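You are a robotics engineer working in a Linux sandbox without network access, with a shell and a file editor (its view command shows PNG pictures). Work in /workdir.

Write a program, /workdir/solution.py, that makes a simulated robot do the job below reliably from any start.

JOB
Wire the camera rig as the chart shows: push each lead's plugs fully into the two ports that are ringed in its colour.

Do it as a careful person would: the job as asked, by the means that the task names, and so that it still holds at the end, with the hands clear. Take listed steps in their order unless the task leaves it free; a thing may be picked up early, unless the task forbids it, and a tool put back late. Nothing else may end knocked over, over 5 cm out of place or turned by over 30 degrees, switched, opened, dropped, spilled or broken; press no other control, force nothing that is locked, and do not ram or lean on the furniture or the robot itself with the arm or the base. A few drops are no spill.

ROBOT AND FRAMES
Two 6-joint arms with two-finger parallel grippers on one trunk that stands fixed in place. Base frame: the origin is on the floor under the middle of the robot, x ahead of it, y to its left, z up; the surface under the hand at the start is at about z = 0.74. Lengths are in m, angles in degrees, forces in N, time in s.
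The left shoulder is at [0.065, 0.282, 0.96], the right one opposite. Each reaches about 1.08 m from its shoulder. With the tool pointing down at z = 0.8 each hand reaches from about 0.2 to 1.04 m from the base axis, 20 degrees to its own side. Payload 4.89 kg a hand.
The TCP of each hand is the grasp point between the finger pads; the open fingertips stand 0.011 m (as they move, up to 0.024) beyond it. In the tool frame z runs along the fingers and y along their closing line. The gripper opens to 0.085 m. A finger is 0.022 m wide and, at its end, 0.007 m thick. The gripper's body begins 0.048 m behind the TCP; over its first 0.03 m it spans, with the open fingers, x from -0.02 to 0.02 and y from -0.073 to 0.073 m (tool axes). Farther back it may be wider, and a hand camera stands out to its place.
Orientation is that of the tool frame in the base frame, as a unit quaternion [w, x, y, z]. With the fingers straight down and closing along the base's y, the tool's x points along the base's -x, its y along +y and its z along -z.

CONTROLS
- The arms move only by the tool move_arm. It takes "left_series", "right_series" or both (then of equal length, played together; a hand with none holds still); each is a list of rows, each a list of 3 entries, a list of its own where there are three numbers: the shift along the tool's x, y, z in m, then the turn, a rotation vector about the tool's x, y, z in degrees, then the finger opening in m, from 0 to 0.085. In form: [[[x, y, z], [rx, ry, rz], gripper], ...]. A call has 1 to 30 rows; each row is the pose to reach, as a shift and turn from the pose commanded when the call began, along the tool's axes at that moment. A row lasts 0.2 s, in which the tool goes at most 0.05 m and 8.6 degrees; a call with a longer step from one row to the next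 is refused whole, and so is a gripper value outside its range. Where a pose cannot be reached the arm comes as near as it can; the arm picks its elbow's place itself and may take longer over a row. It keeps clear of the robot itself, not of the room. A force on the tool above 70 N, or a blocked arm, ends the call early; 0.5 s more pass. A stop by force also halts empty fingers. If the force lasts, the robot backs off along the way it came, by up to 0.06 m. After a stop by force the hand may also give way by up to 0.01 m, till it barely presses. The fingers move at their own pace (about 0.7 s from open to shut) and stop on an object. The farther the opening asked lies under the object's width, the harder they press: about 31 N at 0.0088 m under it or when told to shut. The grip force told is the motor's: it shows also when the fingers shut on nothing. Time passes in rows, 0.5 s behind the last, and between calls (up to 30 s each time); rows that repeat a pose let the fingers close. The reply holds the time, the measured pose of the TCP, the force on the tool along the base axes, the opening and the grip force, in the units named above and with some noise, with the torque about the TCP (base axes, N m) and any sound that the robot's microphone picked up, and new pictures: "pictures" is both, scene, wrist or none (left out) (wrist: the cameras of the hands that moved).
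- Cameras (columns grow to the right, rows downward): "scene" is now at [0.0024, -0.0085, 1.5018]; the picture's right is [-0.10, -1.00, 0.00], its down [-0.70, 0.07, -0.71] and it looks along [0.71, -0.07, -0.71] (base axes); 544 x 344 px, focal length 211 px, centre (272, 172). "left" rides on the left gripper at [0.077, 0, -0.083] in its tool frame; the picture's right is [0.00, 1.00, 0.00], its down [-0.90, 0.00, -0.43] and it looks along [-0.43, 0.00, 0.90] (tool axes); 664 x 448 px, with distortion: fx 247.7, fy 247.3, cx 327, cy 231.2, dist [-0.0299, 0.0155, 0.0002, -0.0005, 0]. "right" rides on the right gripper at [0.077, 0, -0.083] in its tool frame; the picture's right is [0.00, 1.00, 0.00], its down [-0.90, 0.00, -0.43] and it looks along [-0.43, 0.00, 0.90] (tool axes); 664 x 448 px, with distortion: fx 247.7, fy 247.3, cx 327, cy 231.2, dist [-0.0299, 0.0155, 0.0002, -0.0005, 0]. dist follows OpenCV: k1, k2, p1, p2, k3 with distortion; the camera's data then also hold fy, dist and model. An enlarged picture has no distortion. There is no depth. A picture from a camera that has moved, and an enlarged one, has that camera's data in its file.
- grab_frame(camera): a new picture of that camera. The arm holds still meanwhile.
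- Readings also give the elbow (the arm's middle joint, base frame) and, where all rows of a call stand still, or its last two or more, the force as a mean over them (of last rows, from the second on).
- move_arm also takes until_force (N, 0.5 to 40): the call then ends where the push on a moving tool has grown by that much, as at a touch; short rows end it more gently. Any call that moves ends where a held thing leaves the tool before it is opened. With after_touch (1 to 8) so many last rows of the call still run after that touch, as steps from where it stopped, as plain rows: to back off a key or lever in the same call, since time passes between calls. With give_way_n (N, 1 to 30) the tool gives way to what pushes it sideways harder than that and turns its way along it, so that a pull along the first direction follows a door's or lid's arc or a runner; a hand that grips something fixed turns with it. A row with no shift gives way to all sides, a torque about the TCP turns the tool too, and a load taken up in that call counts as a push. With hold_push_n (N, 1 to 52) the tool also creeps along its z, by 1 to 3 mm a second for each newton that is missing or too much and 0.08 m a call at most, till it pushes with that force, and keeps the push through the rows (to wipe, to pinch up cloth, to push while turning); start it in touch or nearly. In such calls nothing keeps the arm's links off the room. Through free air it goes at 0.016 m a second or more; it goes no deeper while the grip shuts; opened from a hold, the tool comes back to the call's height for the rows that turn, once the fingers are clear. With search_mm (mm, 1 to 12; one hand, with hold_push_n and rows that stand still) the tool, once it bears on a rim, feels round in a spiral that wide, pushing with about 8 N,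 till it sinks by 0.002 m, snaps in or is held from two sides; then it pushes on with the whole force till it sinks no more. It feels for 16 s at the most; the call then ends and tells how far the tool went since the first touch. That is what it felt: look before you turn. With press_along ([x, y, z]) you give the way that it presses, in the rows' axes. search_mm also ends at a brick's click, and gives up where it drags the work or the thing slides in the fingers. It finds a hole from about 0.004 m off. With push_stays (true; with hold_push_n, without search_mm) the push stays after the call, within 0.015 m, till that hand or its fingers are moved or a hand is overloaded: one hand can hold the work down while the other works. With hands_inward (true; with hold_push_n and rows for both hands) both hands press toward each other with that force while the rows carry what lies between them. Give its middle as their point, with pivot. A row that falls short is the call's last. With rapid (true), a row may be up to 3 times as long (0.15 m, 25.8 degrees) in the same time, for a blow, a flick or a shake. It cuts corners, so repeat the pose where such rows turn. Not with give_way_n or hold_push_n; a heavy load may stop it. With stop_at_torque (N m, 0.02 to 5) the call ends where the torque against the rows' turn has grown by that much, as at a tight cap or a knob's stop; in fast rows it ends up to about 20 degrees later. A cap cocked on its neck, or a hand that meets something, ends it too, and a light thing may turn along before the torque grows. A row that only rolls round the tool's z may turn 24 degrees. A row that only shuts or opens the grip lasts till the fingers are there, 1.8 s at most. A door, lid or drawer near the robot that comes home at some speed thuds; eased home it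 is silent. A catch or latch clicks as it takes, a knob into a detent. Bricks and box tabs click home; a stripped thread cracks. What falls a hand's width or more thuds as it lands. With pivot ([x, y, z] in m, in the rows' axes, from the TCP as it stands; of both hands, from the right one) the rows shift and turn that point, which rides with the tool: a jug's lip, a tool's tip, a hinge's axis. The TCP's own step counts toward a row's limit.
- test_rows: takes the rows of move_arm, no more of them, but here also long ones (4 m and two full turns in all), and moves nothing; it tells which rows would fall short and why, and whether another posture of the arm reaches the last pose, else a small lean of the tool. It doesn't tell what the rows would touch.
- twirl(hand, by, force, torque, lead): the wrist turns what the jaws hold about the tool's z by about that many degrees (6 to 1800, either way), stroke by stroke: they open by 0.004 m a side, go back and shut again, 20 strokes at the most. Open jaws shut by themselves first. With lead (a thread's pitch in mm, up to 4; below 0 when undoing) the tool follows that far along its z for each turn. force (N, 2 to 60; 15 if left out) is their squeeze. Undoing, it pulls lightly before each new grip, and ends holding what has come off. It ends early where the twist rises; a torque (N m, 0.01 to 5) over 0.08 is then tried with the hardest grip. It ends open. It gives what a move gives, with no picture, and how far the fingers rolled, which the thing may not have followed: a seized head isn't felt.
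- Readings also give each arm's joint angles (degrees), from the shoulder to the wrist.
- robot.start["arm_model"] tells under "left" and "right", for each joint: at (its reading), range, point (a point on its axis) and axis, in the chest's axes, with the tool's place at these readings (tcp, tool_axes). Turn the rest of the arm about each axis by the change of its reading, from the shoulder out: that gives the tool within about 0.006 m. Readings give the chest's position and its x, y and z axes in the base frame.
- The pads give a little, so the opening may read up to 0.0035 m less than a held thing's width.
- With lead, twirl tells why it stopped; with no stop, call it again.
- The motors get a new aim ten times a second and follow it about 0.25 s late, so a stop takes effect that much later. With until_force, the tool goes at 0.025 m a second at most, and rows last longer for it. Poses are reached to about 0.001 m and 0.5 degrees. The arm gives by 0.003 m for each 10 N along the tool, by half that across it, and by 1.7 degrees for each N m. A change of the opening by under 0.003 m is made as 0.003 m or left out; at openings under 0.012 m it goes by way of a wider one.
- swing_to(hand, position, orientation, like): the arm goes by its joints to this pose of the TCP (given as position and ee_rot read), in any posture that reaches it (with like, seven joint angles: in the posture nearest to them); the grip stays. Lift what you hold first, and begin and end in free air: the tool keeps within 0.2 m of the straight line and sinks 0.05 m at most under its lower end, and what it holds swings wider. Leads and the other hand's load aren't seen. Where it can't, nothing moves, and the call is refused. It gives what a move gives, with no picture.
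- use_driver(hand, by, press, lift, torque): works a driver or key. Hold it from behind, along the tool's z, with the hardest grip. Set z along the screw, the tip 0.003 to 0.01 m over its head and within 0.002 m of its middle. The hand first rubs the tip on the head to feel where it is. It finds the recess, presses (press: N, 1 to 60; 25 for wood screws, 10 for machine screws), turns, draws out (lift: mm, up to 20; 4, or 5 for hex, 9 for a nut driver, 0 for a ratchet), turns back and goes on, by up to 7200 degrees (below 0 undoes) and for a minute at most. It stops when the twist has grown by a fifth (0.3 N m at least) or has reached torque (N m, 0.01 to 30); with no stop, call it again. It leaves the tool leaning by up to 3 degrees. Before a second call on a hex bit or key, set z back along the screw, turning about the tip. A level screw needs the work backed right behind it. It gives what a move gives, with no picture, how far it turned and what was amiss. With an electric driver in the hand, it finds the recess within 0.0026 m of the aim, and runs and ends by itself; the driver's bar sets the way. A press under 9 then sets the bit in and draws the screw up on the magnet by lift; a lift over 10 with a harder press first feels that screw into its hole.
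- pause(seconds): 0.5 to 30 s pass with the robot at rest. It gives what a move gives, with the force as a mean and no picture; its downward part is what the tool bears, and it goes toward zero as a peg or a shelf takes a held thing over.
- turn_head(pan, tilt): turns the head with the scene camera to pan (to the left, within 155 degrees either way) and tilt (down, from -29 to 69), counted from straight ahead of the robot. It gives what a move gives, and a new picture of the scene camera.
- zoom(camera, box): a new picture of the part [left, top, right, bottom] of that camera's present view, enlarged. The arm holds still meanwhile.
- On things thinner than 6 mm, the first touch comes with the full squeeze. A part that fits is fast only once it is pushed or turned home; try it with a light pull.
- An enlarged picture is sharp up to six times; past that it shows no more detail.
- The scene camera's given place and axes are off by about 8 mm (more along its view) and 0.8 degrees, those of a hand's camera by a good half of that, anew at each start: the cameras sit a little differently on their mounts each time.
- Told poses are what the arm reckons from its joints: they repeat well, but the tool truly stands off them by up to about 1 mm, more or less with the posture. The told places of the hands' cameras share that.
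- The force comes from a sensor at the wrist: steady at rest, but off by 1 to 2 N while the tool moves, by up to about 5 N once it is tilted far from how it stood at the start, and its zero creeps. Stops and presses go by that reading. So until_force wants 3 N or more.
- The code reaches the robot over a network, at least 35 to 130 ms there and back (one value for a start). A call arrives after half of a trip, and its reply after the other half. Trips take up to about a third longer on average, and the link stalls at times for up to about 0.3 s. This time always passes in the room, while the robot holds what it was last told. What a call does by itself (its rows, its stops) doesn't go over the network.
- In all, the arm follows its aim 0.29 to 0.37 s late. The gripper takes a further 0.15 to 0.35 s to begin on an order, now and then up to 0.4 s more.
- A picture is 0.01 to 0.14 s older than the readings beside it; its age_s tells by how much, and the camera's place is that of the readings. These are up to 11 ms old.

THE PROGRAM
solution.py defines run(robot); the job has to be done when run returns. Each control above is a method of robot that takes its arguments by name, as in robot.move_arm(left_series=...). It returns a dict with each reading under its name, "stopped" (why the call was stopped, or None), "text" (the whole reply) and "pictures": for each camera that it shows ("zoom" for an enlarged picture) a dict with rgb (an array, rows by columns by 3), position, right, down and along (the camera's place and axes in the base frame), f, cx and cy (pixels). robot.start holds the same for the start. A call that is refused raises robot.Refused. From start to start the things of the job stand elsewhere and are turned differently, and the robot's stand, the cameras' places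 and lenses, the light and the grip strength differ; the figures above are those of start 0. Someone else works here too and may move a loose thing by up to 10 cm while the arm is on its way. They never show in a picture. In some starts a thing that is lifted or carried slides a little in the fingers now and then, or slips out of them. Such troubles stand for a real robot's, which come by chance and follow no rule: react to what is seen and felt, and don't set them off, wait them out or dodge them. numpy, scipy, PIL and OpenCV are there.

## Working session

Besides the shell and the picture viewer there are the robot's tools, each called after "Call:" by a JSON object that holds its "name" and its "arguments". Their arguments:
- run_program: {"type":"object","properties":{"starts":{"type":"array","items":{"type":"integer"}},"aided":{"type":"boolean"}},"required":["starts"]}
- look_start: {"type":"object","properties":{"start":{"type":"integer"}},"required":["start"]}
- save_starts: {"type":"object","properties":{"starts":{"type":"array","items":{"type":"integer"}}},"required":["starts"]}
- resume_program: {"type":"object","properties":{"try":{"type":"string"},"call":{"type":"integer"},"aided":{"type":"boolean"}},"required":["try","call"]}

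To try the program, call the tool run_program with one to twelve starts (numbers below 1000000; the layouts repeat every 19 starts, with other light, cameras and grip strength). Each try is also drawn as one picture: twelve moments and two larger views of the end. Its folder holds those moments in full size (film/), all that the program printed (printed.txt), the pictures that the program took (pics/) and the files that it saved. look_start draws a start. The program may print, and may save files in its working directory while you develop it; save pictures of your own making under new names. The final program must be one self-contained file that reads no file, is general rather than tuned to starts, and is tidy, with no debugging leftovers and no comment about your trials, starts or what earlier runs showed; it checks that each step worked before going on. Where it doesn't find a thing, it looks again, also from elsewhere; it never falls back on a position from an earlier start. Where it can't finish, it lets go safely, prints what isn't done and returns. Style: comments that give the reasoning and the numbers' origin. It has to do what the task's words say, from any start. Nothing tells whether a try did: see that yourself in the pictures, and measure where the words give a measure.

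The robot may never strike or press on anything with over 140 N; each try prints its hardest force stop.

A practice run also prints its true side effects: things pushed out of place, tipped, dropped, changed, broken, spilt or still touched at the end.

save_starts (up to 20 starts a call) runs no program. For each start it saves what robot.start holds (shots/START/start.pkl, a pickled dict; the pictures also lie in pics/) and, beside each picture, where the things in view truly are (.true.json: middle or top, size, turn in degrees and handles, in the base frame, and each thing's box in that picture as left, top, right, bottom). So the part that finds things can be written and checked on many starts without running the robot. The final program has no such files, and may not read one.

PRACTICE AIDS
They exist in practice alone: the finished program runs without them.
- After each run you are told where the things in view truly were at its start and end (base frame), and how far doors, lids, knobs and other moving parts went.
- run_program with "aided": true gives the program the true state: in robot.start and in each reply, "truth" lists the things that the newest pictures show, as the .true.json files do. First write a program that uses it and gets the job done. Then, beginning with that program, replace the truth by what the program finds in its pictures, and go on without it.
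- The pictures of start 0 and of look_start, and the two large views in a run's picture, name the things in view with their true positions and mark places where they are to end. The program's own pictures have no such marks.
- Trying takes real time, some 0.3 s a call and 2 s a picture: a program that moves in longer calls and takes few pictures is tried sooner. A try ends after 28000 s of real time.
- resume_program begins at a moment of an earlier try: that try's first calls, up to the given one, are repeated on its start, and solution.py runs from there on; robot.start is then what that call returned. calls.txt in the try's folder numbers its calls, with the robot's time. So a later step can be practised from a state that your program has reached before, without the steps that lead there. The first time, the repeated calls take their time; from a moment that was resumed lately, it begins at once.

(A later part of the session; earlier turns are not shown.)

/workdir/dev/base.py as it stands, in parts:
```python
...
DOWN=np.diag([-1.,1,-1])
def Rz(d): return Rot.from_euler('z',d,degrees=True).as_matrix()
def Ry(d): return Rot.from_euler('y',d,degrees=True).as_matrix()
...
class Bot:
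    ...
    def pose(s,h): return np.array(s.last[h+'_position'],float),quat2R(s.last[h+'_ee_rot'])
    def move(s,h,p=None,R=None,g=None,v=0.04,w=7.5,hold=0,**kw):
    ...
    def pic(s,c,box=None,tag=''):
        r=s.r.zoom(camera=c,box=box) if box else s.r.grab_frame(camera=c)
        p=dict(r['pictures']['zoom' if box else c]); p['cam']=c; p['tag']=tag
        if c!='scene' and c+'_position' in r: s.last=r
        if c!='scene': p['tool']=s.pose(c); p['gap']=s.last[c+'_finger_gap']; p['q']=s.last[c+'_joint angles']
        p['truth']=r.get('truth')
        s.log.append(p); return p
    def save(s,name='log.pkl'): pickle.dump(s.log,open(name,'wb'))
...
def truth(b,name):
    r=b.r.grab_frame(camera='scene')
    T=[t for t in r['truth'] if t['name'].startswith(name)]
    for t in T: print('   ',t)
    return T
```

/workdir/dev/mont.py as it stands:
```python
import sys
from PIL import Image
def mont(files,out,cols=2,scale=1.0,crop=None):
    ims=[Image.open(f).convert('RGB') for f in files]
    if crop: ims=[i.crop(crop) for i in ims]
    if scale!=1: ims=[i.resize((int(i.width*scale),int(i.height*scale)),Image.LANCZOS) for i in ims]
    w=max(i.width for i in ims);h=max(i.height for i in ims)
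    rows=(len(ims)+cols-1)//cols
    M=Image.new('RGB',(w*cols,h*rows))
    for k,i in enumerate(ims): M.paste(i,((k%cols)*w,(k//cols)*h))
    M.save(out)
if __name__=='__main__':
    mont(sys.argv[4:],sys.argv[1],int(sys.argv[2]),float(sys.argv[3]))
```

```bash
cd /workdir; d=$(ls -d runs/* | tail -1); ls $d/pics; cat $d/printed.txt | cut -c1-330; python3 dev/mont.py dev/m1.png 3 0.75 $(ls $d/pics/*.png | tail -n +4 | grep -v _scene)
```

```text
000_left.json
000_left.png
000_right.json
000_right.png
000_scene.json
000_scene.png
004_left.json
004_left.png
005_zoom.json
005_zoom.png
008_zoom.json
008_zoom.png
012_zoom.json
012_zoom.png
013_scene.json
013_scene.png
015_zoom.json
015_zoom.png
016_scene.json
016_scene.png
018_zoom.json
018_zoom.png
021_left.json
021_left.png
022_zoom.json
022_zoom.png
023_right.json
023_right.png
024_zoom.json
024_zoom.png
025_scene.json
025_scene.png
027_zoom.json
027_zoom.png
028_scene.json
028_scene.png
t=2.9 right at [ 0.6997 -0.2198  0.9302] err mm [-0.3  0.2  0.2] deg 0.18 F [0.0, 0.8, 0.1] gap 0.0851 0.0 [] T [-0.05, -0.08, -0.02]
t=5.4 left at [0.6646 0.1878 0.8287] err mm [-0.2 -0.6 -0.2] deg 0.32 F [0.6, -0.2, -0.1] gap 0.0301 0.0 [] T [-0.02, 0.06, -0.02]
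t=6.9 left at [0.6652 0.1882 0.777 ] err mm [ 0.4 -0.2  0.1] deg 0.32 F [0.6, 0.3, 0.3] gap 0.0301 0.0 [] T [-0.06, 0.05, 0.04]
STOP stopped in row 7 (left hand): the force on the tool changed by as much as was asked; the commanded pose now lies on the row's line, as far along as the tool got
t=8.8 left at [0.6652 0.1879 0.7692] err mm [ 0.4 -0.5  6.3] deg 0.22 F [0.4, 0.8, 0.8] gap 0.0301 0.2 ["stopped in row 7 (left hand): the force on the tool changed by as much as was asked; the commanded pose now lies on the row's line, as far along as the tool got"] T [-0.1, 0.05, 0.1]
touch [ 0.00037602 -0.00053274  0.00030482]
t=10.1 left at [0.6653 0.1879 0.7704] err mm [ 0.1  0.  -0.3] deg 0.11 F [0.4, 0.1, -0.2] gap 0.0301 0.2 [] T [-0.04, 0.06, 0.03]
t=11.6 left at [0.6653 0.1879 0.7704] err mm [ 0.1  0.  -0.3] deg 0.11 F [0.3, 0.3, -0.4] gap 0.0119 30.9 [] T [-0.06, 0.07, 0.06]
    {'name': 'purple lead', 'centre': [0.772, 0.202, 0.746], 'corners': [[0.675, 0.187, 0.75], [0.854, 0.187, 0.746], [0.856, 0.215, 0.746], [0.677, 0.227, 0.75]], 'top_z': 0.75}
    {'name': 'purple plug', 'centre': [0.656, 0.229, 0.75], 'size': [0.012, 0.012, 0.048], 'yaw': -93.0, 'tilt': 90, 'foot_top_z': [0.744, 0.756]}
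    {'name': 'purple plug', 'centre': [0.654, 0.188, 0.75], 'size': [0.012, 0.012, 0.048], 'yaw': -93.0, 'tilt': 90, 'foot_top_z': [0.744, 0.756]}
t=13.3 left at [0.6649 0.188  0.871 ] err mm [-0.3  0.1  0.3] deg 0.11 F [0.4, 0.6, -0.1] gap 0.0119 30.6 [] T [-0.06, 0.05, 0.06]
    {'name': 'purple lead', 'centre': [0.761, 0.183, 0.779], 'corners': [[0.675, 0.187, 0.851], [0.831, 0.144, 0.765], [0.835, 0.168, 0.748], [0.674, 0.231, 0.75]], 'top_z': 0.851}
    {'name': 'purple plug', 'centre': [0.653, 0.236, 0.75], 'size': [0.012, 0.012, 0.048], 'yaw': -102.0, 'tilt': 90, 'foot_top_z': [0.742, 0.758]}
    {'name': 'purple plug', 'centre': [0.653, 0.188, 0.851], 'size': [0.012, 0.012, 0.048], 'yaw': -93.0, 'tilt': 90, 'foot_top_z': [0.844, 0.857]}
t=16.6 left at [0.6794 0.1202 0.8805] err mm [-0.6  0.2  0.5] deg 0.31 F [-0.2, -1.0, -0.2] gap 0.0119 30.8 [] T [0.12, 0.02, 0.08]
t=19.1 left at [ 0.8473 -0.0113  0.8624] err mm [-0.5 -0.5 -0.3] deg 0.31 F [-0.3, -1.4, 0.2] gap 0.0119 30.2 [] T [0.16, 0.05, 0.15]
    {'name': 'purple lead', 'centre': [0.877, 0.086, 0.816], 'corners': [[0.758, 0.164, 0.753], [0.868, -0.012, 0.872], [0.939, 0.095, 0.808], [0.758, 0.164, 0.753]], 'top_z': 0.898}
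    {'name': 'purple plug', 'centre': [0.739, 0.173, 0.751], 'size': [0.012, 0.012, 0.048], 'yaw': -122.0, 'tilt': 85, 'foot_top_z': [0.741, 0.762]}
    {'name': 'purple plug', 'centre': [0.868, -0.012, 0.85], 'size': [0.012, 0.012, 0.048], 'yaw': -92.0, 'tilt': 1, 'foot_top_z': [0.826, 0.874]}
t=20.9 left at [ 0.8474 -0.0107  0.8359] err mm [-0.4  0.1 -0.8] deg 0.31 F [-0.9, -1.1, 0.3] gap 0.0119 30.2 [] T [0.11, -0.01, 0.13]
    {'name': 'purple lead', 'centre': [0.879, 0.086, 0.798], 'corners': [[0.758, 0.165, 0.754], [0.868, -0.012, 0.846], [0.943, 0.095, 0.785], [0.758, 0.165, 0.754]], 'top_z': 0.871}
    {'name': 'purple plug', 'centre': [0.739, 0.173, 0.751], 'size': [0.012, 0.012, 0.048], 'yaw': -123.0, 'tilt': 84, 'foot_top_z': [0.741, 0.762]}
    {'name': 'purple plug', 'centre': [0.868, -0.011, 0.824], 'size': [0.012, 0.012, 0.048], 'yaw': -92.0, 'tilt': 1, 'foot_top_z': [0.8, 0.848]}
(array([ 0.8474, -0.0107,  0.8359]), array([[-7.07783025e-01,  2.78469518e-02,  7.05880823e-01],
       [ 2.02061419e-02,  9.99611959e-01, -1.91740324e-02],
       [-7.06140851e-01,  6.92073360e-04, -7.08071056e-01]]))
```

View /workdir/dev/m1.png

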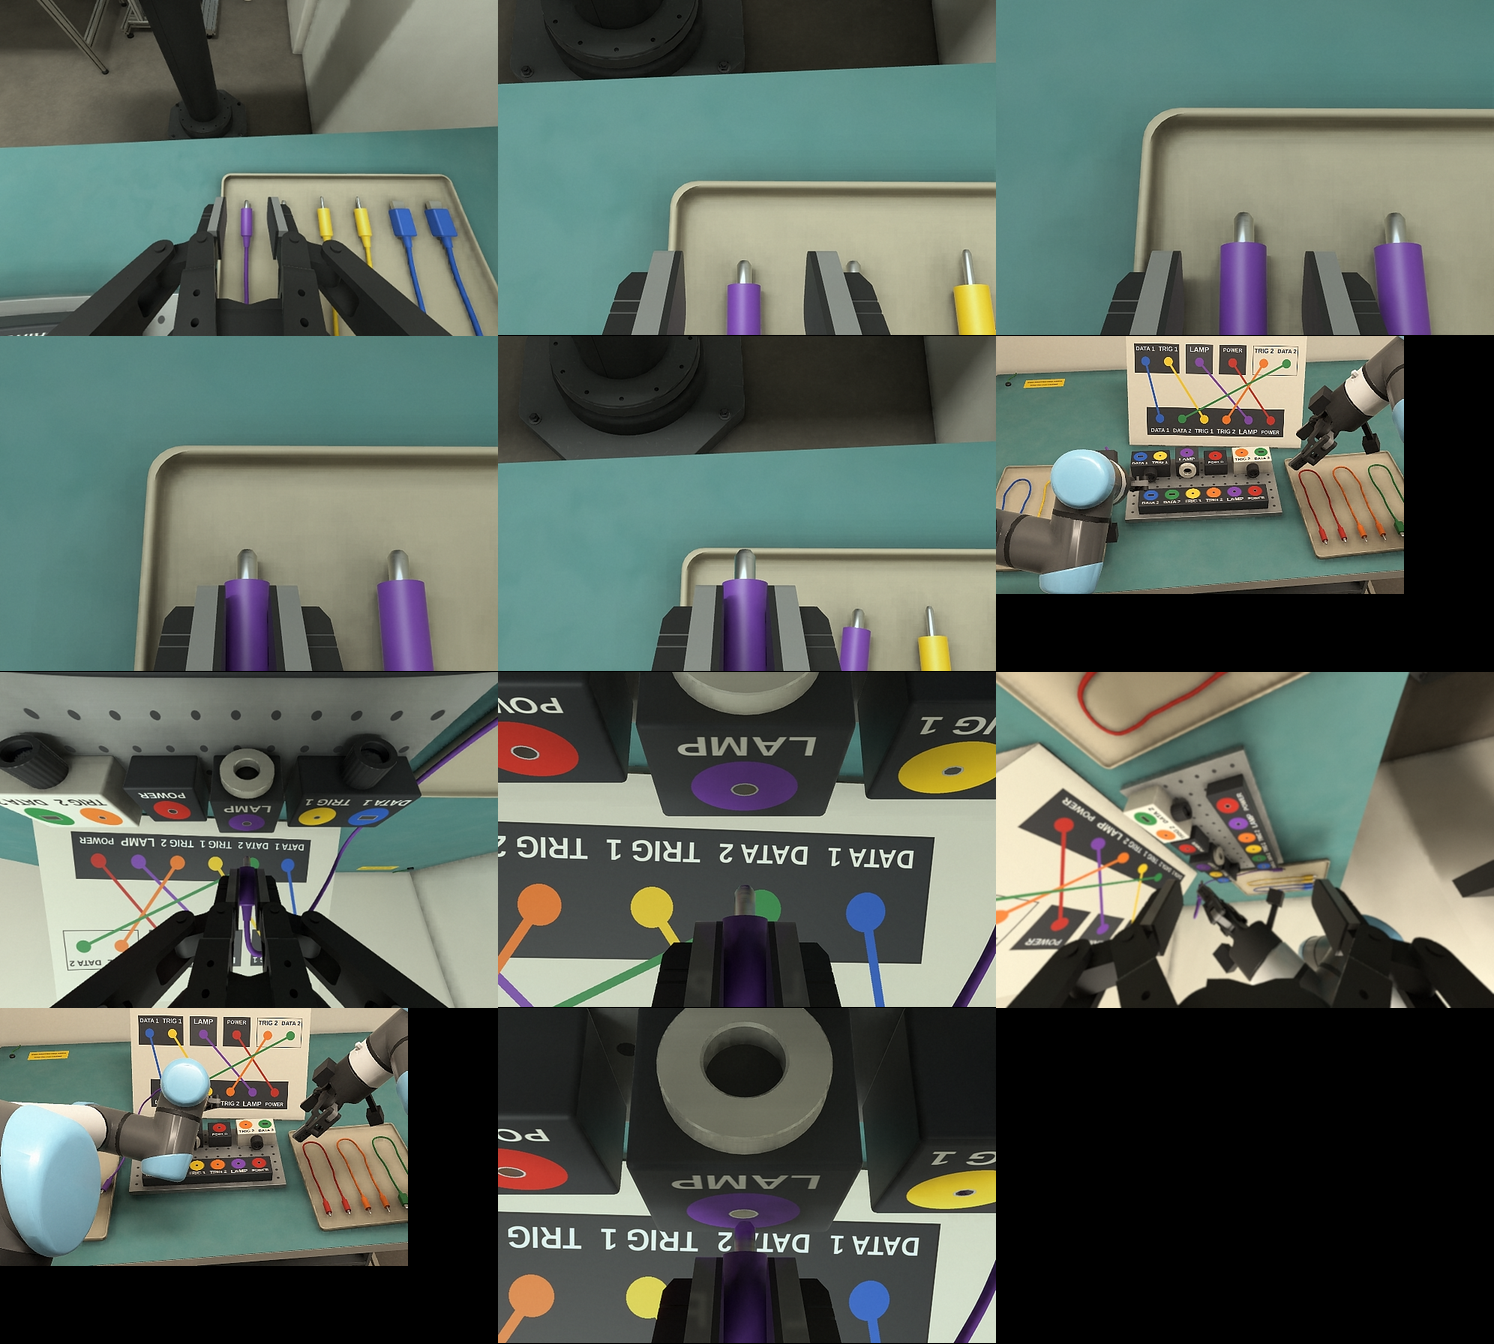

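```bash
cd /workdir; cat runs/005_start0/calls.txt | tail -5; cat > dev/e3.py <<'EOF'
def run(robot):
    b=Bot(robot); h='left'; b.grip[h]=0.0
    b.move('right',[0.76,-0.25,0.84],Rz(80)@Ry(-60)@DOWN)
    b.pic('right'); 
    p,R=b.cmd[h]
    for k in range(12):
        p=p+[0,0,-0.002]
        r=b.move(h,p,hold=2)
        if r[h+'_wrist_force'][2]>30: break
    b.pic(h,[220,150,440,300])
    b.pic('right',[160,100,490,320])
    truth(b,'purple')
    b.move(h,b.cmd[h][0]+[0,0,0.005],hold=2)
    b.move(h,g=0.03)
    b.move(h,b.cmd[h][0]-R[:,2]*0.06,hold=2)
    b.pic(h); b.pic('right')
    b.move(h,[0.6,0.3,1.0],DOWN)
    b.pic('right'); b.pic(h)
    b.pic('scene',[180,100,340,210])
    truth(b,'purple')
    b.save()
EOF
cat dev/base.py dev/e3.py > solution.py
```

```text
21 19.5 s zoom
22 19.6 s grab_frame
23 20.9 s move_arm
24 21.1 s zoom
25 21.2 s grab_frame
```

Call:
{"name": "resume_program", "arguments": {"try": "runs/005_start0", "call": 23, "aided": true}}

```text
start 0: the program ran to its end; ended at 47 s after 27 calls; force stops 0; side effects: none; picture: runs/006_start0/film.png
truly, at the start (base frame, m): blue lead middle [0.781, 0.366, 0.746]; blue plug middle [0.665, 0.392, 0.75], turned -93.0 degrees; blue plug middle [0.663, 0.352, 0.75], turned -93.0 degrees; yellow lead middle [0.777, 0.284, 0.746]; yellow plug middle [0.658, 0.311, 0.75], turned -93.0 degrees; yellow plug middle [0.656, 0.271, 0.75], turned -93.0 degrees; purple lead middle [0.772, 0.202, 0.746]; purple plug middle [0.656, 0.229, 0.75], turned -93.0 degrees; purple plug middle [0.654, 0.189, 0.75], turned -93.0 degrees; red lead middle [0.755, -0.292, 0.746]; red plug middle [0.637, -0.277, 0.75], turned -88.0 degrees; red plug middle [0.639, -0.317, 0.75], turned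 -88.0 degrees; orange lead middle [0.759, -0.374, 0.746]; orange plug middle [0.638, -0.359, 0.75], turned -88.0 degrees; orange plug middle [0.64, -0.399, 0.75], turned -88.0 degrees; green lead middle [0.762, -0.456, 0.746]
truly, at the end (base frame, m): blue lead middle [0.781, 0.366, 0.746]; blue plug middle [0.665, 0.392, 0.75], turned -93.0 degrees; blue plug middle [0.663, 0.352, 0.75], turned -93.0 degrees; yellow lead middle [0.777, 0.284, 0.746]; yellow plug middle [0.658, 0.311, 0.75], turned -93.0 degrees; yellow plug middle [0.656, 0.271, 0.75], turned -93.0 degrees; purple lead middle [0.879, 0.086, 0.792]; purple plug middle [0.739, 0.173, 0.751], turned -124.0 degrees; purple plug middle [0.867, -0.012, 0.812], turned -92.0 degrees; red lead middle [0.755, -0.292, 0.746]; red plug middle [0.637, -0.277, 0.75], turned -88.0 degrees; red plug middle [0.639, -0.317, 0.75], turned -88.0 degrees; orange lead middle [0.759, -0.374, 0.746]; orange plug middle [0.638, -0.359, 0.75], turned -88.0 degrees; orange plug middle [0.64, -0.399, 0.75], turned -88.0 degrees; green lead middle [0.762, -0.456, 0.746]
 -1.2, 7.6] gap 0.0119 30.4 [] T [0.1, -0.11, 0.12]
t=30.3 left at [ 0.8468 -0.0112  0.8294] err mm [-0.5 -0.3  5.6] deg 0.52 F [-0.9, -1.2, 8.7] gap 0.0119 30.5 [] T [0.12, -0.14, 0.13]
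t=31.6 left at [ 0.8468 -0.0112  0.8287] err mm [-0.5 -0.3  6.9] deg 0.66 F [-1.1, -0.9, 11.5] gap 0.0119 30.9 [] T [0.11, -0.15, 0.12]
t=32.9 left at [ 0.8471 -0.0113  0.8282] err mm [-0.2 -0.4  8.4] deg 0.80 F [-1.3, -0.4, 13.2] gap 0.0119 30.7 [] T [0.09, -0.17, 0.11]
t=34.2 left at [ 0.8468 -0.0112  0.8277] err mm [-0.5 -0.3  9.9] deg 1.00 F [-1.7, -0.2, 15.9] gap 0.0119 30.6 [] T [0.11, -0.17, 0.12]
t=35.5 left at [ 0.8471 -0.0111  0.8239] err mm [-0.2 -0.2  8.1] deg 0.90 F [-1.4, -0.8, 12.2] gap 0.0119 31.1 ['heard: snap'] T [0.14, -0.27, 0.12]
t=36.8 left at [ 0.8471 -0.0111  0.8238] err mm [-0.2 -0.2 10. ] deg 1.15 F [-1.9, -0.4, 15.2] gap 0.0119 30.5 [] T [0.12, -0.3, 0.11]
t=38.1 left at [ 0.8469 -0.0111  0.8238] err mm [-0.4 -0.2 12. ] deg 1.26 F [-2.1, -0.1, 18.5] gap 0.0119 30.8 [] T [0.14, -0.35, 0.11]
    {'name': 'purple lead', 'centre': [0.879, 0.086, 0.792], 'corners': [[0.758, 0.165, 0.754], [0.868, -0.012, 0.834], [0.944, 0.094, 0.781], [0.758, 0.165, 0.754]], 'top_z': 0.86}
    {'name': 'purple plug', 'centre': [0.739, 0.173, 0.751], 'size': [0.012, 0.012, 0.048], 'yaw': -124.0, 'tilt': 84, 'foot_top_z': [0.741, 0.762]}
    {'name': 'purple plug', 'centre': [0.867, -0.012, 0.812], 'size': [0.012, 0.012, 0.048], 'yaw': -92.0, 'tilt': 2, 'foot_top_z': [0.788, 0.836]}
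t=39.8 left at [ 0.8471 -0.0111  0.8239] err mm [-0.2 -0.2  7.1] deg 0.90 F [-1.3, -0.5, 12.2] gap 0.0119 31.4 [] T [0.09, -0.3, 0.08]
t=41.7 left at [ 0.847  -0.0111  0.8238] err mm [-0.3 -0.2  7. ] deg 1.14 F [-0.3, -1.0, 0.5] gap 0.0304 0.1 [] T [0.11, 0.03, 0.1]
t=43.2 left at [ 0.8054 -0.0094  0.8594] err mm [0.5 0.3 0.1] deg 0.19 F [-0.1, -1.1, 0.6] gap 0.0304 0.1 [] T [0.14, 0.05, 0.11]
t=46.1 left at [0.599  0.2984 1.0011] err mm [-1.  -1.6  1.1] deg 0.20 F [-0.9, 0.1, 0.5] gap 0.0304 0.1 [] T [-0.01, -0.12, 0.0]
    {'name': 'purple lead', 'centre': [0.879, 0.086, 0.792], 'corners': [[0.758, 0.165, 0.754], [0.868, -0.012, 0.834], [0.945, 0.096, 0.777], [0.758, 0.165, 0.754]], 'top_z': 0.86}
    {'name': 'purple plug', 'centre': [0.739, 0.173, 0.751], 'size': [0.012, 0.012, 0.048], 'yaw': -124.0, 'tilt': 84, 'foot_top_z': [0.741, 0.762]}
    {'name': 'purple plug', 'centre': [0.867, -0.012, 0.812], 'size': [0.012, 0.012, 0.048], 'yaw': -92.0, 'tilt': 2, 'foot_top_z': [0.788, 0.836]}
```

```bash
cd /workdir; d=$(ls -d runs/* | tail -1); cat $d/printed.txt | cut -c1-330; python3 dev/mont.py dev/m1.png 3 0.75 $(ls $d/pics/*.png | grep -v -e _scene -e /000)
```

```text
t=22.4 right at [ 0.7603 -0.2503  0.8402] err mm [ 0.3 -0.3  0.2] deg 0.25 F [1.7, 1.8, 0.8] gap 0.0851 0.0 [] T [-0.15, 0.04, 0.19]
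t=23.9 left at [ 0.8471 -0.0109  0.8341] err mm [-0.2  0.   0.3] deg 0.00 F [-0.2, -1.0, 0.5] gap 0.0119 30.5 [] T [0.11, 0.07, 0.13]
t=25.2 left at [ 0.8468 -0.0111  0.8327] err mm [-0.5 -0.2  0.9] deg 0.16 F [-0.7, -1.6, 2.5] gap 0.0119 30.6 [] T [0.06, 0.01, 0.08]
t=26.4 left at [ 0.8469 -0.011   0.8321] err mm [-0.4 -0.1  2.3] deg 0.19 F [-0.7, -1.4, 3.9] gap 0.0119 31.0 [] T [0.09, -0.05, 0.1]
t=27.8 left at [ 0.847  -0.0109  0.8309] err mm [-0.3  0.   3.1] deg 0.28 F [-0.9, -1.3, 6.7] gap 0.0119 30.6 [] T [0.1, -0.07, 0.11]
t=29.0 left at [ 0.8467 -0.0112  0.8298] err mm [-0.6 -0.3  4. ] deg 0.38 F [-0.7, -1.2, 7.6] gap 0.0119 30.4 [] T [0.1, -0.11, 0.12]
t=30.3 left at [ 0.8468 -0.0112  0.8294] err mm [-0.5 -0.3  5.6] deg 0.52 F [-0.9, -1.2, 8.7] gap 0.0119 30.5 [] T [0.12, -0.14, 0.13]
t=31.6 left at [ 0.8468 -0.0112  0.8287] err mm [-0.5 -0.3  6.9] deg 0.66 F [-1.1, -0.9, 11.5] gap 0.0119 30.9 [] T [0.11, -0.15, 0.12]
t=32.9 left at [ 0.8471 -0.0113  0.8282] err mm [-0.2 -0.4  8.4] deg 0.80 F [-1.3, -0.4, 13.2] gap 0.0119 30.7 [] T [0.09, -0.17, 0.11]
t=34.2 left at [ 0.8468 -0.0112  0.8277] err mm [-0.5 -0.3  9.9] deg 1.00 F [-1.7, -0.2, 15.9] gap 0.0119 30.6 [] T [0.11, -0.17, 0.12]
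t=35.5 left at [ 0.8471 -0.0111  0.8239] err mm [-0.2 -0.2  8.1] deg 0.90 F [-1.4, -0.8, 12.2] gap 0.0119 31.1 ['heard: snap'] T [0.14, -0.27, 0.12]
t=36.8 left at [ 0.8471 -0.0111  0.8238] err mm [-0.2 -0.2 10. ] deg 1.15 F [-1.9, -0.4, 15.2] gap 0.0119 30.5 [] T [0.12, -0.3, 0.11]
t=38.1 left at [ 0.8469 -0.0111  0.8238] err mm [-0.4 -0.2 12. ] deg 1.26 F [-2.1, -0.1, 18.5] gap 0.0119 30.8 [] T [0.14, -0.35, 0.11]
    {'name': 'purple lead', 'centre': [0.879, 0.086, 0.792], 'corners': [[0.758, 0.165, 0.754], [0.868, -0.012, 0.834], [0.944, 0.094, 0.781], [0.758, 0.165, 0.754]], 'top_z': 0.86}
    {'name': 'purple plug', 'centre': [0.739, 0.173, 0.751], 'size': [0.012, 0.012, 0.048], 'yaw': -124.0, 'tilt': 84, 'foot_top_z': [0.741, 0.762]}
    {'name': 'purple plug', 'centre': [0.867, -0.012, 0.812], 'size': [0.012, 0.012, 0.048], 'yaw': -92.0, 'tilt': 2, 'foot_top_z': [0.788, 0.836]}
t=39.8 left at [ 0.8471 -0.0111  0.8239] err mm [-0.2 -0.2  7.1] deg 0.90 F [-1.3, -0.5, 12.2] gap 0.0119 31.4 [] T [0.09, -0.3, 0.08]
t=41.7 left at [ 0.847  -0.0111  0.8238] err mm [-0.3 -0.2  7. ] deg 1.14 F [-0.3, -1.0, 0.5] gap 0.0304 0.1 [] T [0.11, 0.03, 0.1]
t=43.2 left at [ 0.8054 -0.0094  0.8594] err mm [0.5 0.3 0.1] deg 0.19 F [-0.1, -1.1, 0.6] gap 0.0304 0.1 [] T [0.14, 0.05, 0.11]
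t=46.1 left at [0.599  0.2984 1.0011] err mm [-1.  -1.6  1.1] deg 0.20 F [-0.9, 0.1, 0.5] gap 0.0304 0.1 [] T [-0.01, -0.12, 0.0]
    {'name': 'purple lead', 'centre': [0.879, 0.086, 0.792], 'corners': [[0.758, 0.165, 0.754], [0.868, -0.012, 0.834], [0.945, 0.096, 0.777], [0.758, 0.165, 0.754]], 'top_z': 0.86}
    {'name': 'purple plug', 'centre': [0.739, 0.173, 0.751], 'size': [0.012, 0.012, 0.048], 'yaw': -124.0, 'tilt': 84, 'foot_top_z': [0.741, 0.762]}
    {'name': 'purple plug', 'centre': [0.867, -0.012, 0.812], 'size': [0.012, 0.012, 0.048], 'yaw': -92.0, 'tilt': 2, 'foot_top_z': [0.788, 0.836]}
```

View /workdir/dev/m1.png

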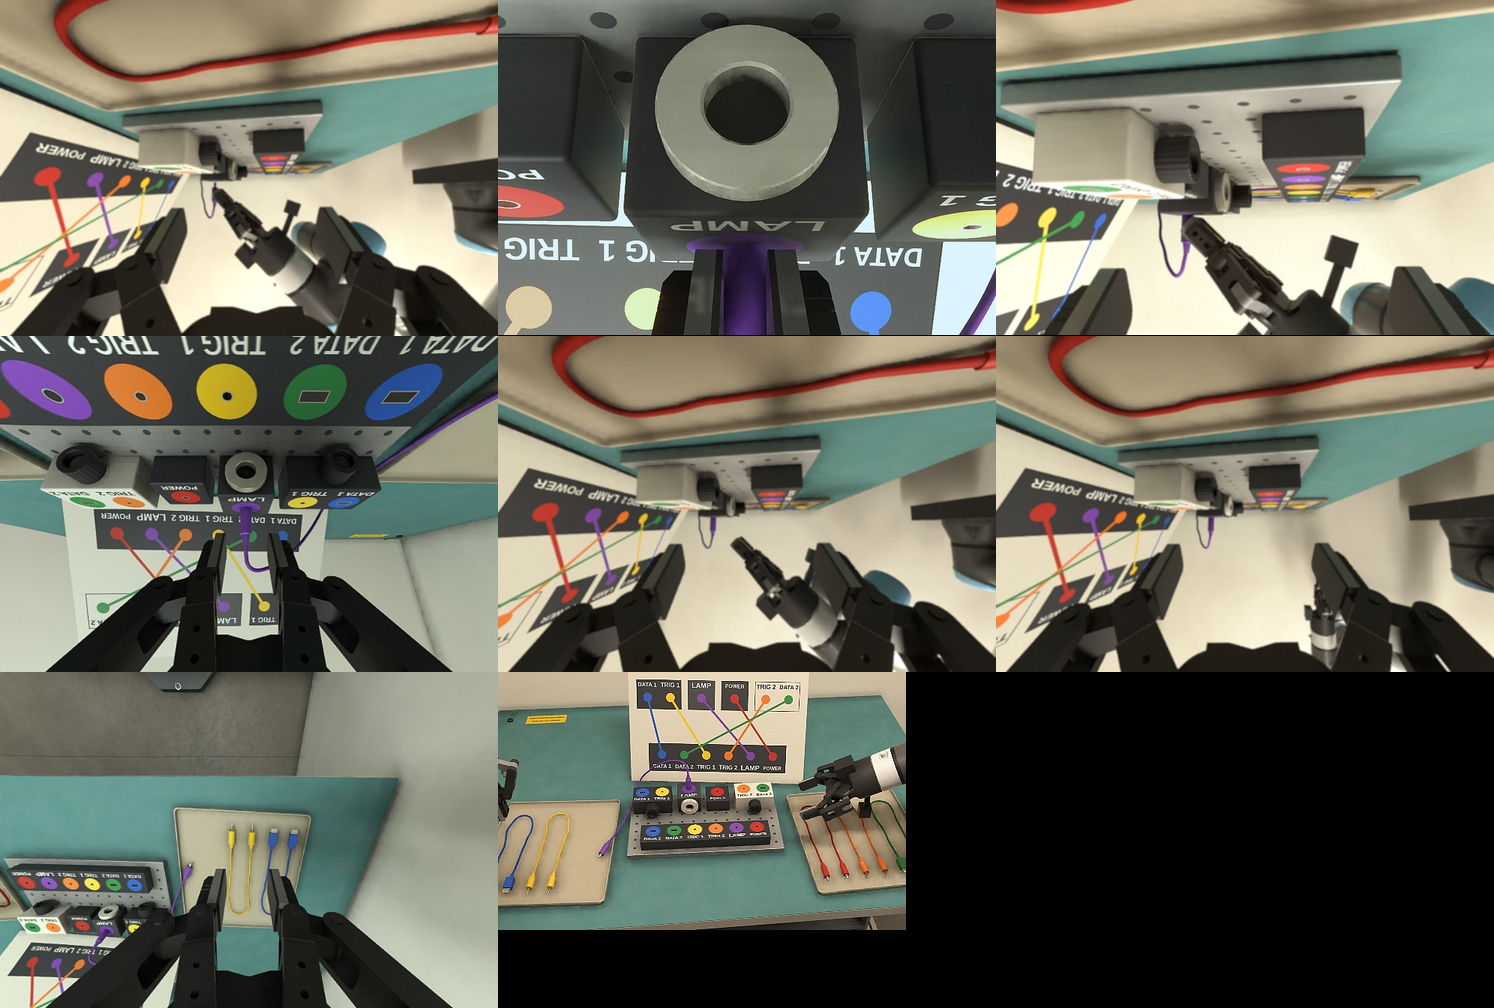

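```bash
cd /workdir; cat >> dev/base.py <<'EOF'
def gpoint(a):
    s,co=np.sin(np.radians(a)),np.cos(np.radians(a))
    return np.array([-0.011+0.00275/s,0,0.0235-0.00275/co])
def pick(b,h,c,yaw,a=45,g=0.03):
    R=Rz(yaw)@Ry(a)@DOWN
    p=np.array(c)-R@gpoint(a)
    b.move(h,p+[0,0,0.07],R,g=g)
    b.move(h,p+[0,0,0.0015],hold=1)
    b.move(h,g=0.0)
    b.move(h,b.cmd[h][0]+[0,0,0.1])
EOF
cat > dev/e4.py <<'EOF'
def run(robot):
    import io,contextlib
    b=Bot(robot); h='left'; a=45
    b.move('right',[0.80,-0.25,0.88],Rz(80)@Ry(-60)@DOWN)
    for name,c,port,tip in (('yellow',[0.656,0.271,0.75],[0.8668,0.0483,0.7924],0.014),('blue',[0.663,0.352,0.75],[0.8677,0.0915,0.7926],0.009)):
        half=(tip+0.038)/2
        c=np.array(c); c[0]+=-half+tip+0.016
        pick(b,h,c,-3,g=0.032)
        R2=Rz(-1.3)@Ry(a-90)@DOWN
        p2=np.array(port)+[0,0,tip+0.016]-R2@gpoint(a)
        b.move(h,[0.70,0.2,0.88],R2)
        b.move(h,p2+[0,0,0.04],R2,hold=1)
        b.pic(h,[270,180,390,300]); b.pic('right',[200,130,460,300])
        truth(b,name+' plug')
        for ax in (0,1):
            out=[]
            for o in (-3,-2,-1.5,-1,-0.5,0,0.5,1,1.5,2,3):
                q=p2.copy(); q[ax]+=o/1000
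                with contextlib.redirect_stdout(io.StringIO()):
                    b.move(h,q+[0,0,0.003],hold=1)
                    s=b.pose(h)[0]
                    r=b.move(h,q+[0,0,-0.007],v=0.004,hold=2)
                    e=b.pose(h)[0]
                    b.move(h,q+[0,0,0.003])
                print(name,'xy'[ax],o,'start',((s-p2)*1000).round(1),'end',((e-p2)*1000).round(1),r[h+'_wrist_force'])
        truth(b,name+' plug')
        b.move(h,p2+[0.002,0.002,0.003],hold=1)
        r=b.move(h,hold=3,hold_push_n=24,search_mm=5,press_along=(R2.T@[0,0,-1]).tolist())
        print(((b.pose(h)[0]-p2)*1000).round(1))
        truth(b,name+' plug')
        b.pic('right',[200,130,460,300])
        b.move(h,g=0.03)
        b.move(h,b.cmd[h][0]-R2[:,2]*0.08)
        b.move(h,[0.68,0.25,0.92],DOWN)
        b.pic(h)
    b.save()
EOF
cat dev/base.py dev/e4.py > solution.py
```

```text
(no output)
```

Call:
{"name": "run_program", "arguments": {"starts": [0], "aided": true}}

```text
start 0: the program ran to its end; ended at 230 s after 169 calls; force stops 0; side effects: none; picture: runs/007_start0/film.png
truly, at the start (base frame, m): blue lead middle [0.781, 0.366, 0.746]; blue plug middle [0.665, 0.392, 0.75], turned -93.0 degrees; blue plug middle [0.663, 0.352, 0.75], turned -93.0 degrees; yellow lead middle [0.777, 0.284, 0.746]; yellow plug middle [0.658, 0.311, 0.75], turned -93.0 degrees; yellow plug middle [0.656, 0.271, 0.75], turned -93.0 degrees; purple lead middle [0.772, 0.202, 0.746]; purple plug middle [0.656, 0.229, 0.75], turned -93.0 degrees; purple plug middle [0.654, 0.189, 0.75], turned -93.0 degrees; red lead middle [0.755, -0.292, 0.746]; red plug middle [0.637, -0.277, 0.75], turned -88.0 degrees; red plug middle [0.639, -0.317,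 0.75], turned -88.0 degrees; orange lead middle [0.759, -0.374, 0.746]; orange plug middle [0.638, -0.359, 0.75], turned -88.0 degrees; orange plug middle [0.64, -0.399, 0.75], turned -88.0 degrees; green lead middle [0.762, -0.456, 0.746]
truly, at the end (base frame, m): blue lead middle [0.92, 0.148, 0.793]; blue plug middle [0.804, 0.228, 0.752], turned -138.0 degrees; blue plug middle [0.868, 0.092, 0.809], turned -91.0 degrees; yellow lead middle [0.896, 0.136, 0.751]; yellow plug middle [0.754, 0.227, 0.752], turned -116.0 degrees; yellow plug middle [0.844, 0.022, 0.761], turned -92.0 degrees; purple lead middle [0.773, 0.197, 0.746]; purple plug middle [0.658, 0.228, 0.75], turned -95.0 degrees; purple plug middle [0.654, 0.189, 0.75], turned -93.0 degrees; red lead middle [0.755, -0.292, 0.746]; orange lead middle [0.759, -0.374, 0.746]; green lead middle [0.762, -0.456, 0.746]; first lead tray middle [0.755, 0.285, 0.746], turned -93.0 degrees; second lead tray middle [0.737, -0.375, 0.746], turned -88.0 degrees; camera rig middle [0.805, -0.042, 0.769], turned -91.0 degrees; wiring chart middle [1.047, -0.093, 0.873], turned -97.0 degrees
1  0.3 -1.6] end [ 0.7  0.6 -6.1] [-5.7, 0.7, 10.6]
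blue x 3 start [ 3.2  0.2 -1.8] end [ 1.3  0.5 -5.9] [-6.1, 1.6, 10.4]
blue y -3 start [ 0.1 -2.8 -1.8] end [-0.3 -2.8 -2.3] [-3.0, 0.5, 15.4]
blue y -2 start [-0.1 -2.  -1.8] end [-0.6 -1.9 -2.1] [-3.0, 0.4, 14.8]
blue y -1.5 start [-0.3 -2.  -1.8] end [-0.8 -2.  -2.3] [-2.9, 0.4, 15.0]
blue y -1 start [-0.5 -0.8 -2. ] end [ 0.4  0.4 -5.7] [0.0, 2.5, 10.8]
blue y -0.5 start [-0.1 -0.7 -1.8] end [ 0.2  0.3 -6.1] [1.0, 1.1, 10.6]
blue y 0 start [ 0.3 -0.3 -1.7] end [ 0.2  0.6 -6.3] [1.4, 0.1, 9.0]
blue y 0.5 start [ 0.3  0.4 -1.9] end [ 0.1  0.6 -6.1] [1.8, -0.7, 9.6]
blue y 1 start [ 0.4  0.5 -2. ] end [ 0.1  0.7 -6.1] [1.8, -0.3, 9.7]
blue y 1.5 start [ 0.7  1.7 -1.9] end [ 0.3  0.6 -6.1] [-1.0, -1.4, 9.5]
blue y 2 start [ 0.1  2.2 -1.7] end [-0.6  2.3 -2.5] [-2.6, 0.0, 14.7]
blue y 3 start [-0.   3.4 -1.7] end [-0.7  3.3 -2.7] [-3.2, 0.0, 14.5]
    {'name': 'blue plug', 'centre': [0.804, 0.228, 0.752], 'size': [0.016, 0.012, 0.047], 'yaw': -141.0, 'tilt': 90, 'foot_top_z': [0.744, 0.76]}
    {'name': 'blue plug', 'centre': [0.868, 0.095, 0.816], 'size': [0.016, 0.012, 0.047], 'yaw': -91.0, 'tilt': 2, 'foot_top_z': [0.792, 0.84]}
t=215.1 left at [0.8503 0.0939 0.8249] err mm [-0.5 -0.  -4.5] deg 0.72 F [-0.4, -0.9, 0.1] gap 0.0161 31.1 [] T [0.11, 0.03, 0.07]
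STOP stopped in row 4 (left hand): it sank and bears again, or is held from two sides; the commanded pose is now the measured one
t=224.5 left at [0.8479 0.0929 0.8164] err mm [ -2.9  -1.  -13. ] deg 3.35 F [0.0, -1.1, 0.6] gap 0.0161 30.9 ['the left tool went since the first touch: [-0.0018, -0.0002, -0.0056]', 'stopped in row 4 (left hand): it sank and bears again, or is held from two sides; the commanded pose is now the measured one'] T [0.12, 0.08, 0.14]
[ -0.9   1.  -10. ]
    {'name': 'blue plug', 'centre': [0.804, 0.228, 0.752], 'size': [0.016, 0.012, 0.047], 'yaw': -138.0, 'tilt': 90, 'foot_top_z': [0.744, 0.76]}
    {'name': 'blue plug', 'centre': [0.867, 0.092, 0.809], 'size': [0.016, 0.012, 0.047], 'yaw': -92.0, 'tilt': 5, 'foot_top_z': [0.785, 0.833]}
t=226.1 left at [0.8479 0.0929 0.8163] err mm [ 0.   0.  -0.1] deg 0.11 F [-0.4, -1.0, -0.2] gap 0.0301 0.1 [] T [0.12, -0.04, 0.12]
t=227.4 left at [0.7917 0.0945 0.872 ] err mm [ 0.4  0.3 -1. ] deg 0.11 F [0.0, -0.7, 0.2] gap 0.0301 0.1 [] T [0.05, 0.04, 0.06]
t=229.7 left at [0.6795 0.2502 0.9194] err mm [-0.5  0.2 -0.6] deg 0.36 F [-0.1, 0.0, 0.1] gap 0.0301 0.1 [] T [0.0, -0.02, 0.01]
```

```bash
cd /workdir; d=$(ls -d runs/* | tail -1); cat $d/printed.txt | cut -c1-420 | grep -v 'gap.*\[\] T'; python3 dev/mont.py dev/m1.png 4 0.6 $(ls $d/pics/*.png | grep -v -e _scene -e /000)
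```

```text
    {'name': 'yellow plug', 'centre': [0.757, 0.235, 0.75], 'size': [0.012, 0.012, 0.052], 'yaw': -125.0, 'tilt': 90, 'foot_top_z': [0.742, 0.758]}
    {'name': 'yellow plug', 'centre': [0.868, 0.048, 0.858], 'size': [0.012, 0.012, 0.052], 'yaw': -90.0, 'tilt': 1, 'foot_top_z': [0.832, 0.884]}
yellow x -3 start [-3.2 -0.2  3.2] end [-2.  -0.1 -4.3] [2.3, -1.4, 4.4]
yellow x -2 start [-2.2 -0.   3. ] end [-2.  -0.1 -4.2] [-0.6, -0.5, 4.7]
yellow x -1.5 start [-2.  -0.1  3.1] end [-1.5 -0.1 -4.3] [-1.8, 0.1, 5.2]
yellow x -1 start [-0.5 -0.1  2.9] end [-1.4 -0.1 -4.2] [-1.6, -0.6, 4.8]
yellow x -0.5 start [-0.4 -0.1  2.9] end [-0.7 -0.1 -4.2] [-3.0, -0.3, 4.8]
yellow x 0 start [ 0.3 -0.5  3.3] end [-0.2 -0.1 -4.2] [-3.3, 0.2, 5.9]
yellow x 0.5 start [ 0.8 -0.3  3.1] end [ 0.4 -0.1 -4.7] [-2.4, 0.3, 4.9]
yellow x 1 start [ 1.3 -0.2  3.2] end [ 1.1 -0.2 -4.7] [-1.6, -0.3, 5.0]
yellow x 1.5 start [ 2.  -0.3  3.1] end [ 1.7 -0.3 -4.2] [-1.2, -0.1, 5.8]
yellow x 2 start [ 2.8 -0.2  3. ] end [ 2.5 -0.1 -3.9] [-1.1, -0.7, 5.9]
yellow x 3 start [ 3.6 -0.5  3.3] end [ 3.5 -0.4 -3.9] [-1.3, -0.8, 5.8]
yellow y -3 start [ 1.  -3.   3.4] end [ 1.  -2.9 -0.6] [-1.2, -0.2, 10.1]
yellow y -2 start [ 0.1 -2.   3.4] end [ 0.3 -2.2 -0.8] [-1.7, -0.2, 10.1]
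yellow y -1.5 start [ 0.2 -1.9  3.6] end [ 0.4 -2.  -0.6] [-1.6, 0.2, 10.1]
yellow y -1 start [ 0.7 -0.9  3.5] end [ 0.9 -1.  -0.8] [-1.5, 0.1, 9.9]
yellow y -0.5 start [ 0.2 -0.8  3.5] end [ 0.9 -1.2 -1.1] [-0.8, -0.6, 9.6]
yellow y 0 start [ 0.9 -0.   3.1] end [ 0.9  0.1 -0.9] [0.9, -0.6, 10.2]
yellow y 0.5 start [ 1.  -0.1  2.9] end [ 0.9 -0.2 -1.1] [1.0, -0.7, 10.3]
yellow y 1 start [1.1 0.8 2.9] end [ 0.9  1.  -1. ] [1.5, -0.8, 9.8]
yellow y 1.5 start [0.2 1.1 3. ] end [ 1.1  0.8 -1.1] [-0.3, -0.6, 10.3]
yellow y 2 start [0.2 1.8 2.5] end [ 0.7  1.9 -1.4] [-1.2, 0.2, 8.3]
yellow y 3 start [0.8 3.2 3.4] end [ 0.9  3.  -1.5] [-0.8, 0.0, 7.5]
    {'name': 'yellow plug', 'centre': [0.756, 0.234, 0.75], 'size': [0.012, 0.012, 0.052], 'yaw': -125.0, 'tilt': 89, 'foot_top_z': [0.742, 0.759]}
    {'name': 'yellow plug', 'centre': [0.869, 0.051, 0.821], 'size': [0.012, 0.012, 0.052], 'yaw': -88.0, 'tilt': 16, 'foot_top_z': [0.794, 0.848]}
STOP None
t=114.9 left at [0.8537 0.0551 0.8167] err mm [  3.8   4.4 -17.5] deg 2.53 F [2.1, -1.4, 9.1] gap 0.0115 31.2 ['the left tool went since the first touch: [0.0033, 0.005, -0.0129]'] T [0.09, -0.1, 0.07]
[  5.8   6.4 -14.5]
    {'name': 'yellow plug', 'centre': [0.756, 0.234, 0.75], 'size': [0.012, 0.012, 0.052], 'yaw': -125.0, 'tilt': 89, 'foot_top_z': [0.742, 0.759]}
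    {'name': 'yellow plug', 'centre': [0.873, 0.055, 0.808], 'size': [0.012, 0.012, 0.052], 'yaw': -88.0, 'tilt': 54, 'foot_top_z': [0.787, 0.828]}
    {'name': 'blue plug', 'centre': [0.804, 0.228, 0.752], 'size': [0.016, 0.012, 0.047], 'yaw': -150.0, 'tilt': 90, 'foot_top_z': [0.744, 0.76]}
    {'name': 'blue plug', 'centre': [0.867, 0.091, 0.852], 'size': [0.016, 0.012, 0.047], 'yaw': -92.0, 'tilt': 1, 'foot_top_z': [0.829, 0.876]}
blue x -3 start [-3.6  0.3 -1.2] end [-4.  -0.  -2.1] [-2.8, 0.1, 16.9]
blue x -2 start [-2.6 -0.  -1.7] end [-3.1 -0.  -2.1] [-3.1, 0.3, 16.4]
blue x -1.5 start [-2.  -0.1 -1.8] end [-2.5 -0.2 -2.2] [-3.5, 0.2, 16.8]
blue x -1 start [-1.1 -0.3 -1.9] end [-1.5 -0.3 -2.2] [-3.3, 0.1, 16.7]
blue x -0.5 start [-1.3 -0.1 -1.9] end [-1.6 -0.2 -2.1] [-6.1, 0.7, 16.9]
blue x 0 start [-0.8 -0.2 -2.3] end [ 0.4  0.7 -5.9] [1.0, -0.2, 10.2]
blue x 0.5 start [ 0.6 -0.2 -1.7] end [ 0.2  0.4 -6.1] [1.8, -0.1, 9.8]
blue x 1 start [ 0.8  0.5 -1.6] end [ 0.5  0.6 -5.9] [-1.7, -0.3, 10.1]
blue x 1.5 start [ 0.8  0.5 -1.8] end [ 0.8  0.4 -6. ] [-1.5, 0.1, 9.7]
blue x 2 start [ 1.1  0.3 -1.6] end [ 0.7  0.6 -6.1] [-5.7, 0.7, 10.6]
blue x 3 start [ 3.2  0.2 -1.8] end [ 1.3  0.5 -5.9] [-6.1, 1.6, 10.4]
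blue y -3 start [ 0.1 -2.8 -1.8] end [-0.3 -2.8 -2.3] [-3.0, 0.5, 15.4]
blue y -2 start [-0.1 -2.  -1.8] end [-0.6 -1.9 -2.1] [-3.0, 0.4, 14.8]
blue y -1.5 start [-0.3 -2.  -1.8] end [-0.8 -2.  -2.3] [-2.9, 0.4, 15.0]
blue y -1 start [-0.5 -0.8 -2. ] end [ 0.4  0.4 -5.7] [0.0, 2.5, 10.8]
blue y -0.5 start [-0.1 -0.7 -1.8] end [ 0.2  0.3 -6.1] [1.0, 1.1, 10.6]
blue y 0 start [ 0.3 -0.3 -1.7] end [ 0.2  0.6 -6.3] [1.4, 0.1, 9.0]
blue y 0.5 start [ 0.3  0.4 -1.9] end [ 0.1  0.6 -6.1] [1.8, -0.7, 9.6]
blue y 1 start [ 0.4  0.5 -2. ] end [ 0.1  0.7 -6.1] [1.8, -0.3, 9.7]
blue y 1.5 start [ 0.7  1.7 -1.9] end [ 0.3  0.6 -6.1] [-1.0, -1.4, 9.5]
blue y 2 start [ 0.1  2.2 -1.7] end [-0.6  2.3 -2.5] [-2.6, 0.0, 14.7]
blue y 3 start [-0.   3.4 -1.7] end [-0.7  3.3 -2.7] [-3.2, 0.0, 14.5]
    {'name': 'blue plug', 'centre': [0.804, 0.228, 0.752], 'size': [0.016, 0.012, 0.047], 'yaw': -141.0, 'tilt': 90, 'foot_top_z': [0.744, 0.76]}
    {'name': 'blue plug', 'centre': [0.868, 0.095, 0.816], 'size': [0.016, 0.012, 0.047], 'yaw': -91.0, 'tilt': 2, 'foot_top_z': [0.792, 0.84]}
STOP stopped in row 4 (left hand): it sank and bears again, or is held from two sides; the commanded pose is now the measured one
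t=224.5 left at [0.8479 0.0929 0.8164] err mm [ -2.9  -1.  -13. ] deg 3.35 F [0.0, -1.1, 0.6] gap 0.0161 30.9 ['the left tool went since the first touch: [-0.0018, -0.0002, -0.0056]', 'stopped in row 4 (left hand): it sank and bears again, or is held from two sides; the commanded pose is now the measured one'] T [0.12, 0.08, 0.14]
[ -0.9   1.  -10. ]
    {'name': 'blue plug', 'centre': [0.804, 0.228, 0.752], 'size': [0.016, 0.012, 0.047], 'yaw': -138.0, 'tilt': 90, 'foot_top_z': [0.744, 0.76]}
    {'name': 'blue plug', 'centre': [0.867, 0.092, 0.809], 'size': [0.016, 0.012, 0.047], 'yaw': -92.0, 'tilt': 5, 'foot_top_z': [0.785, 0.833]}
```

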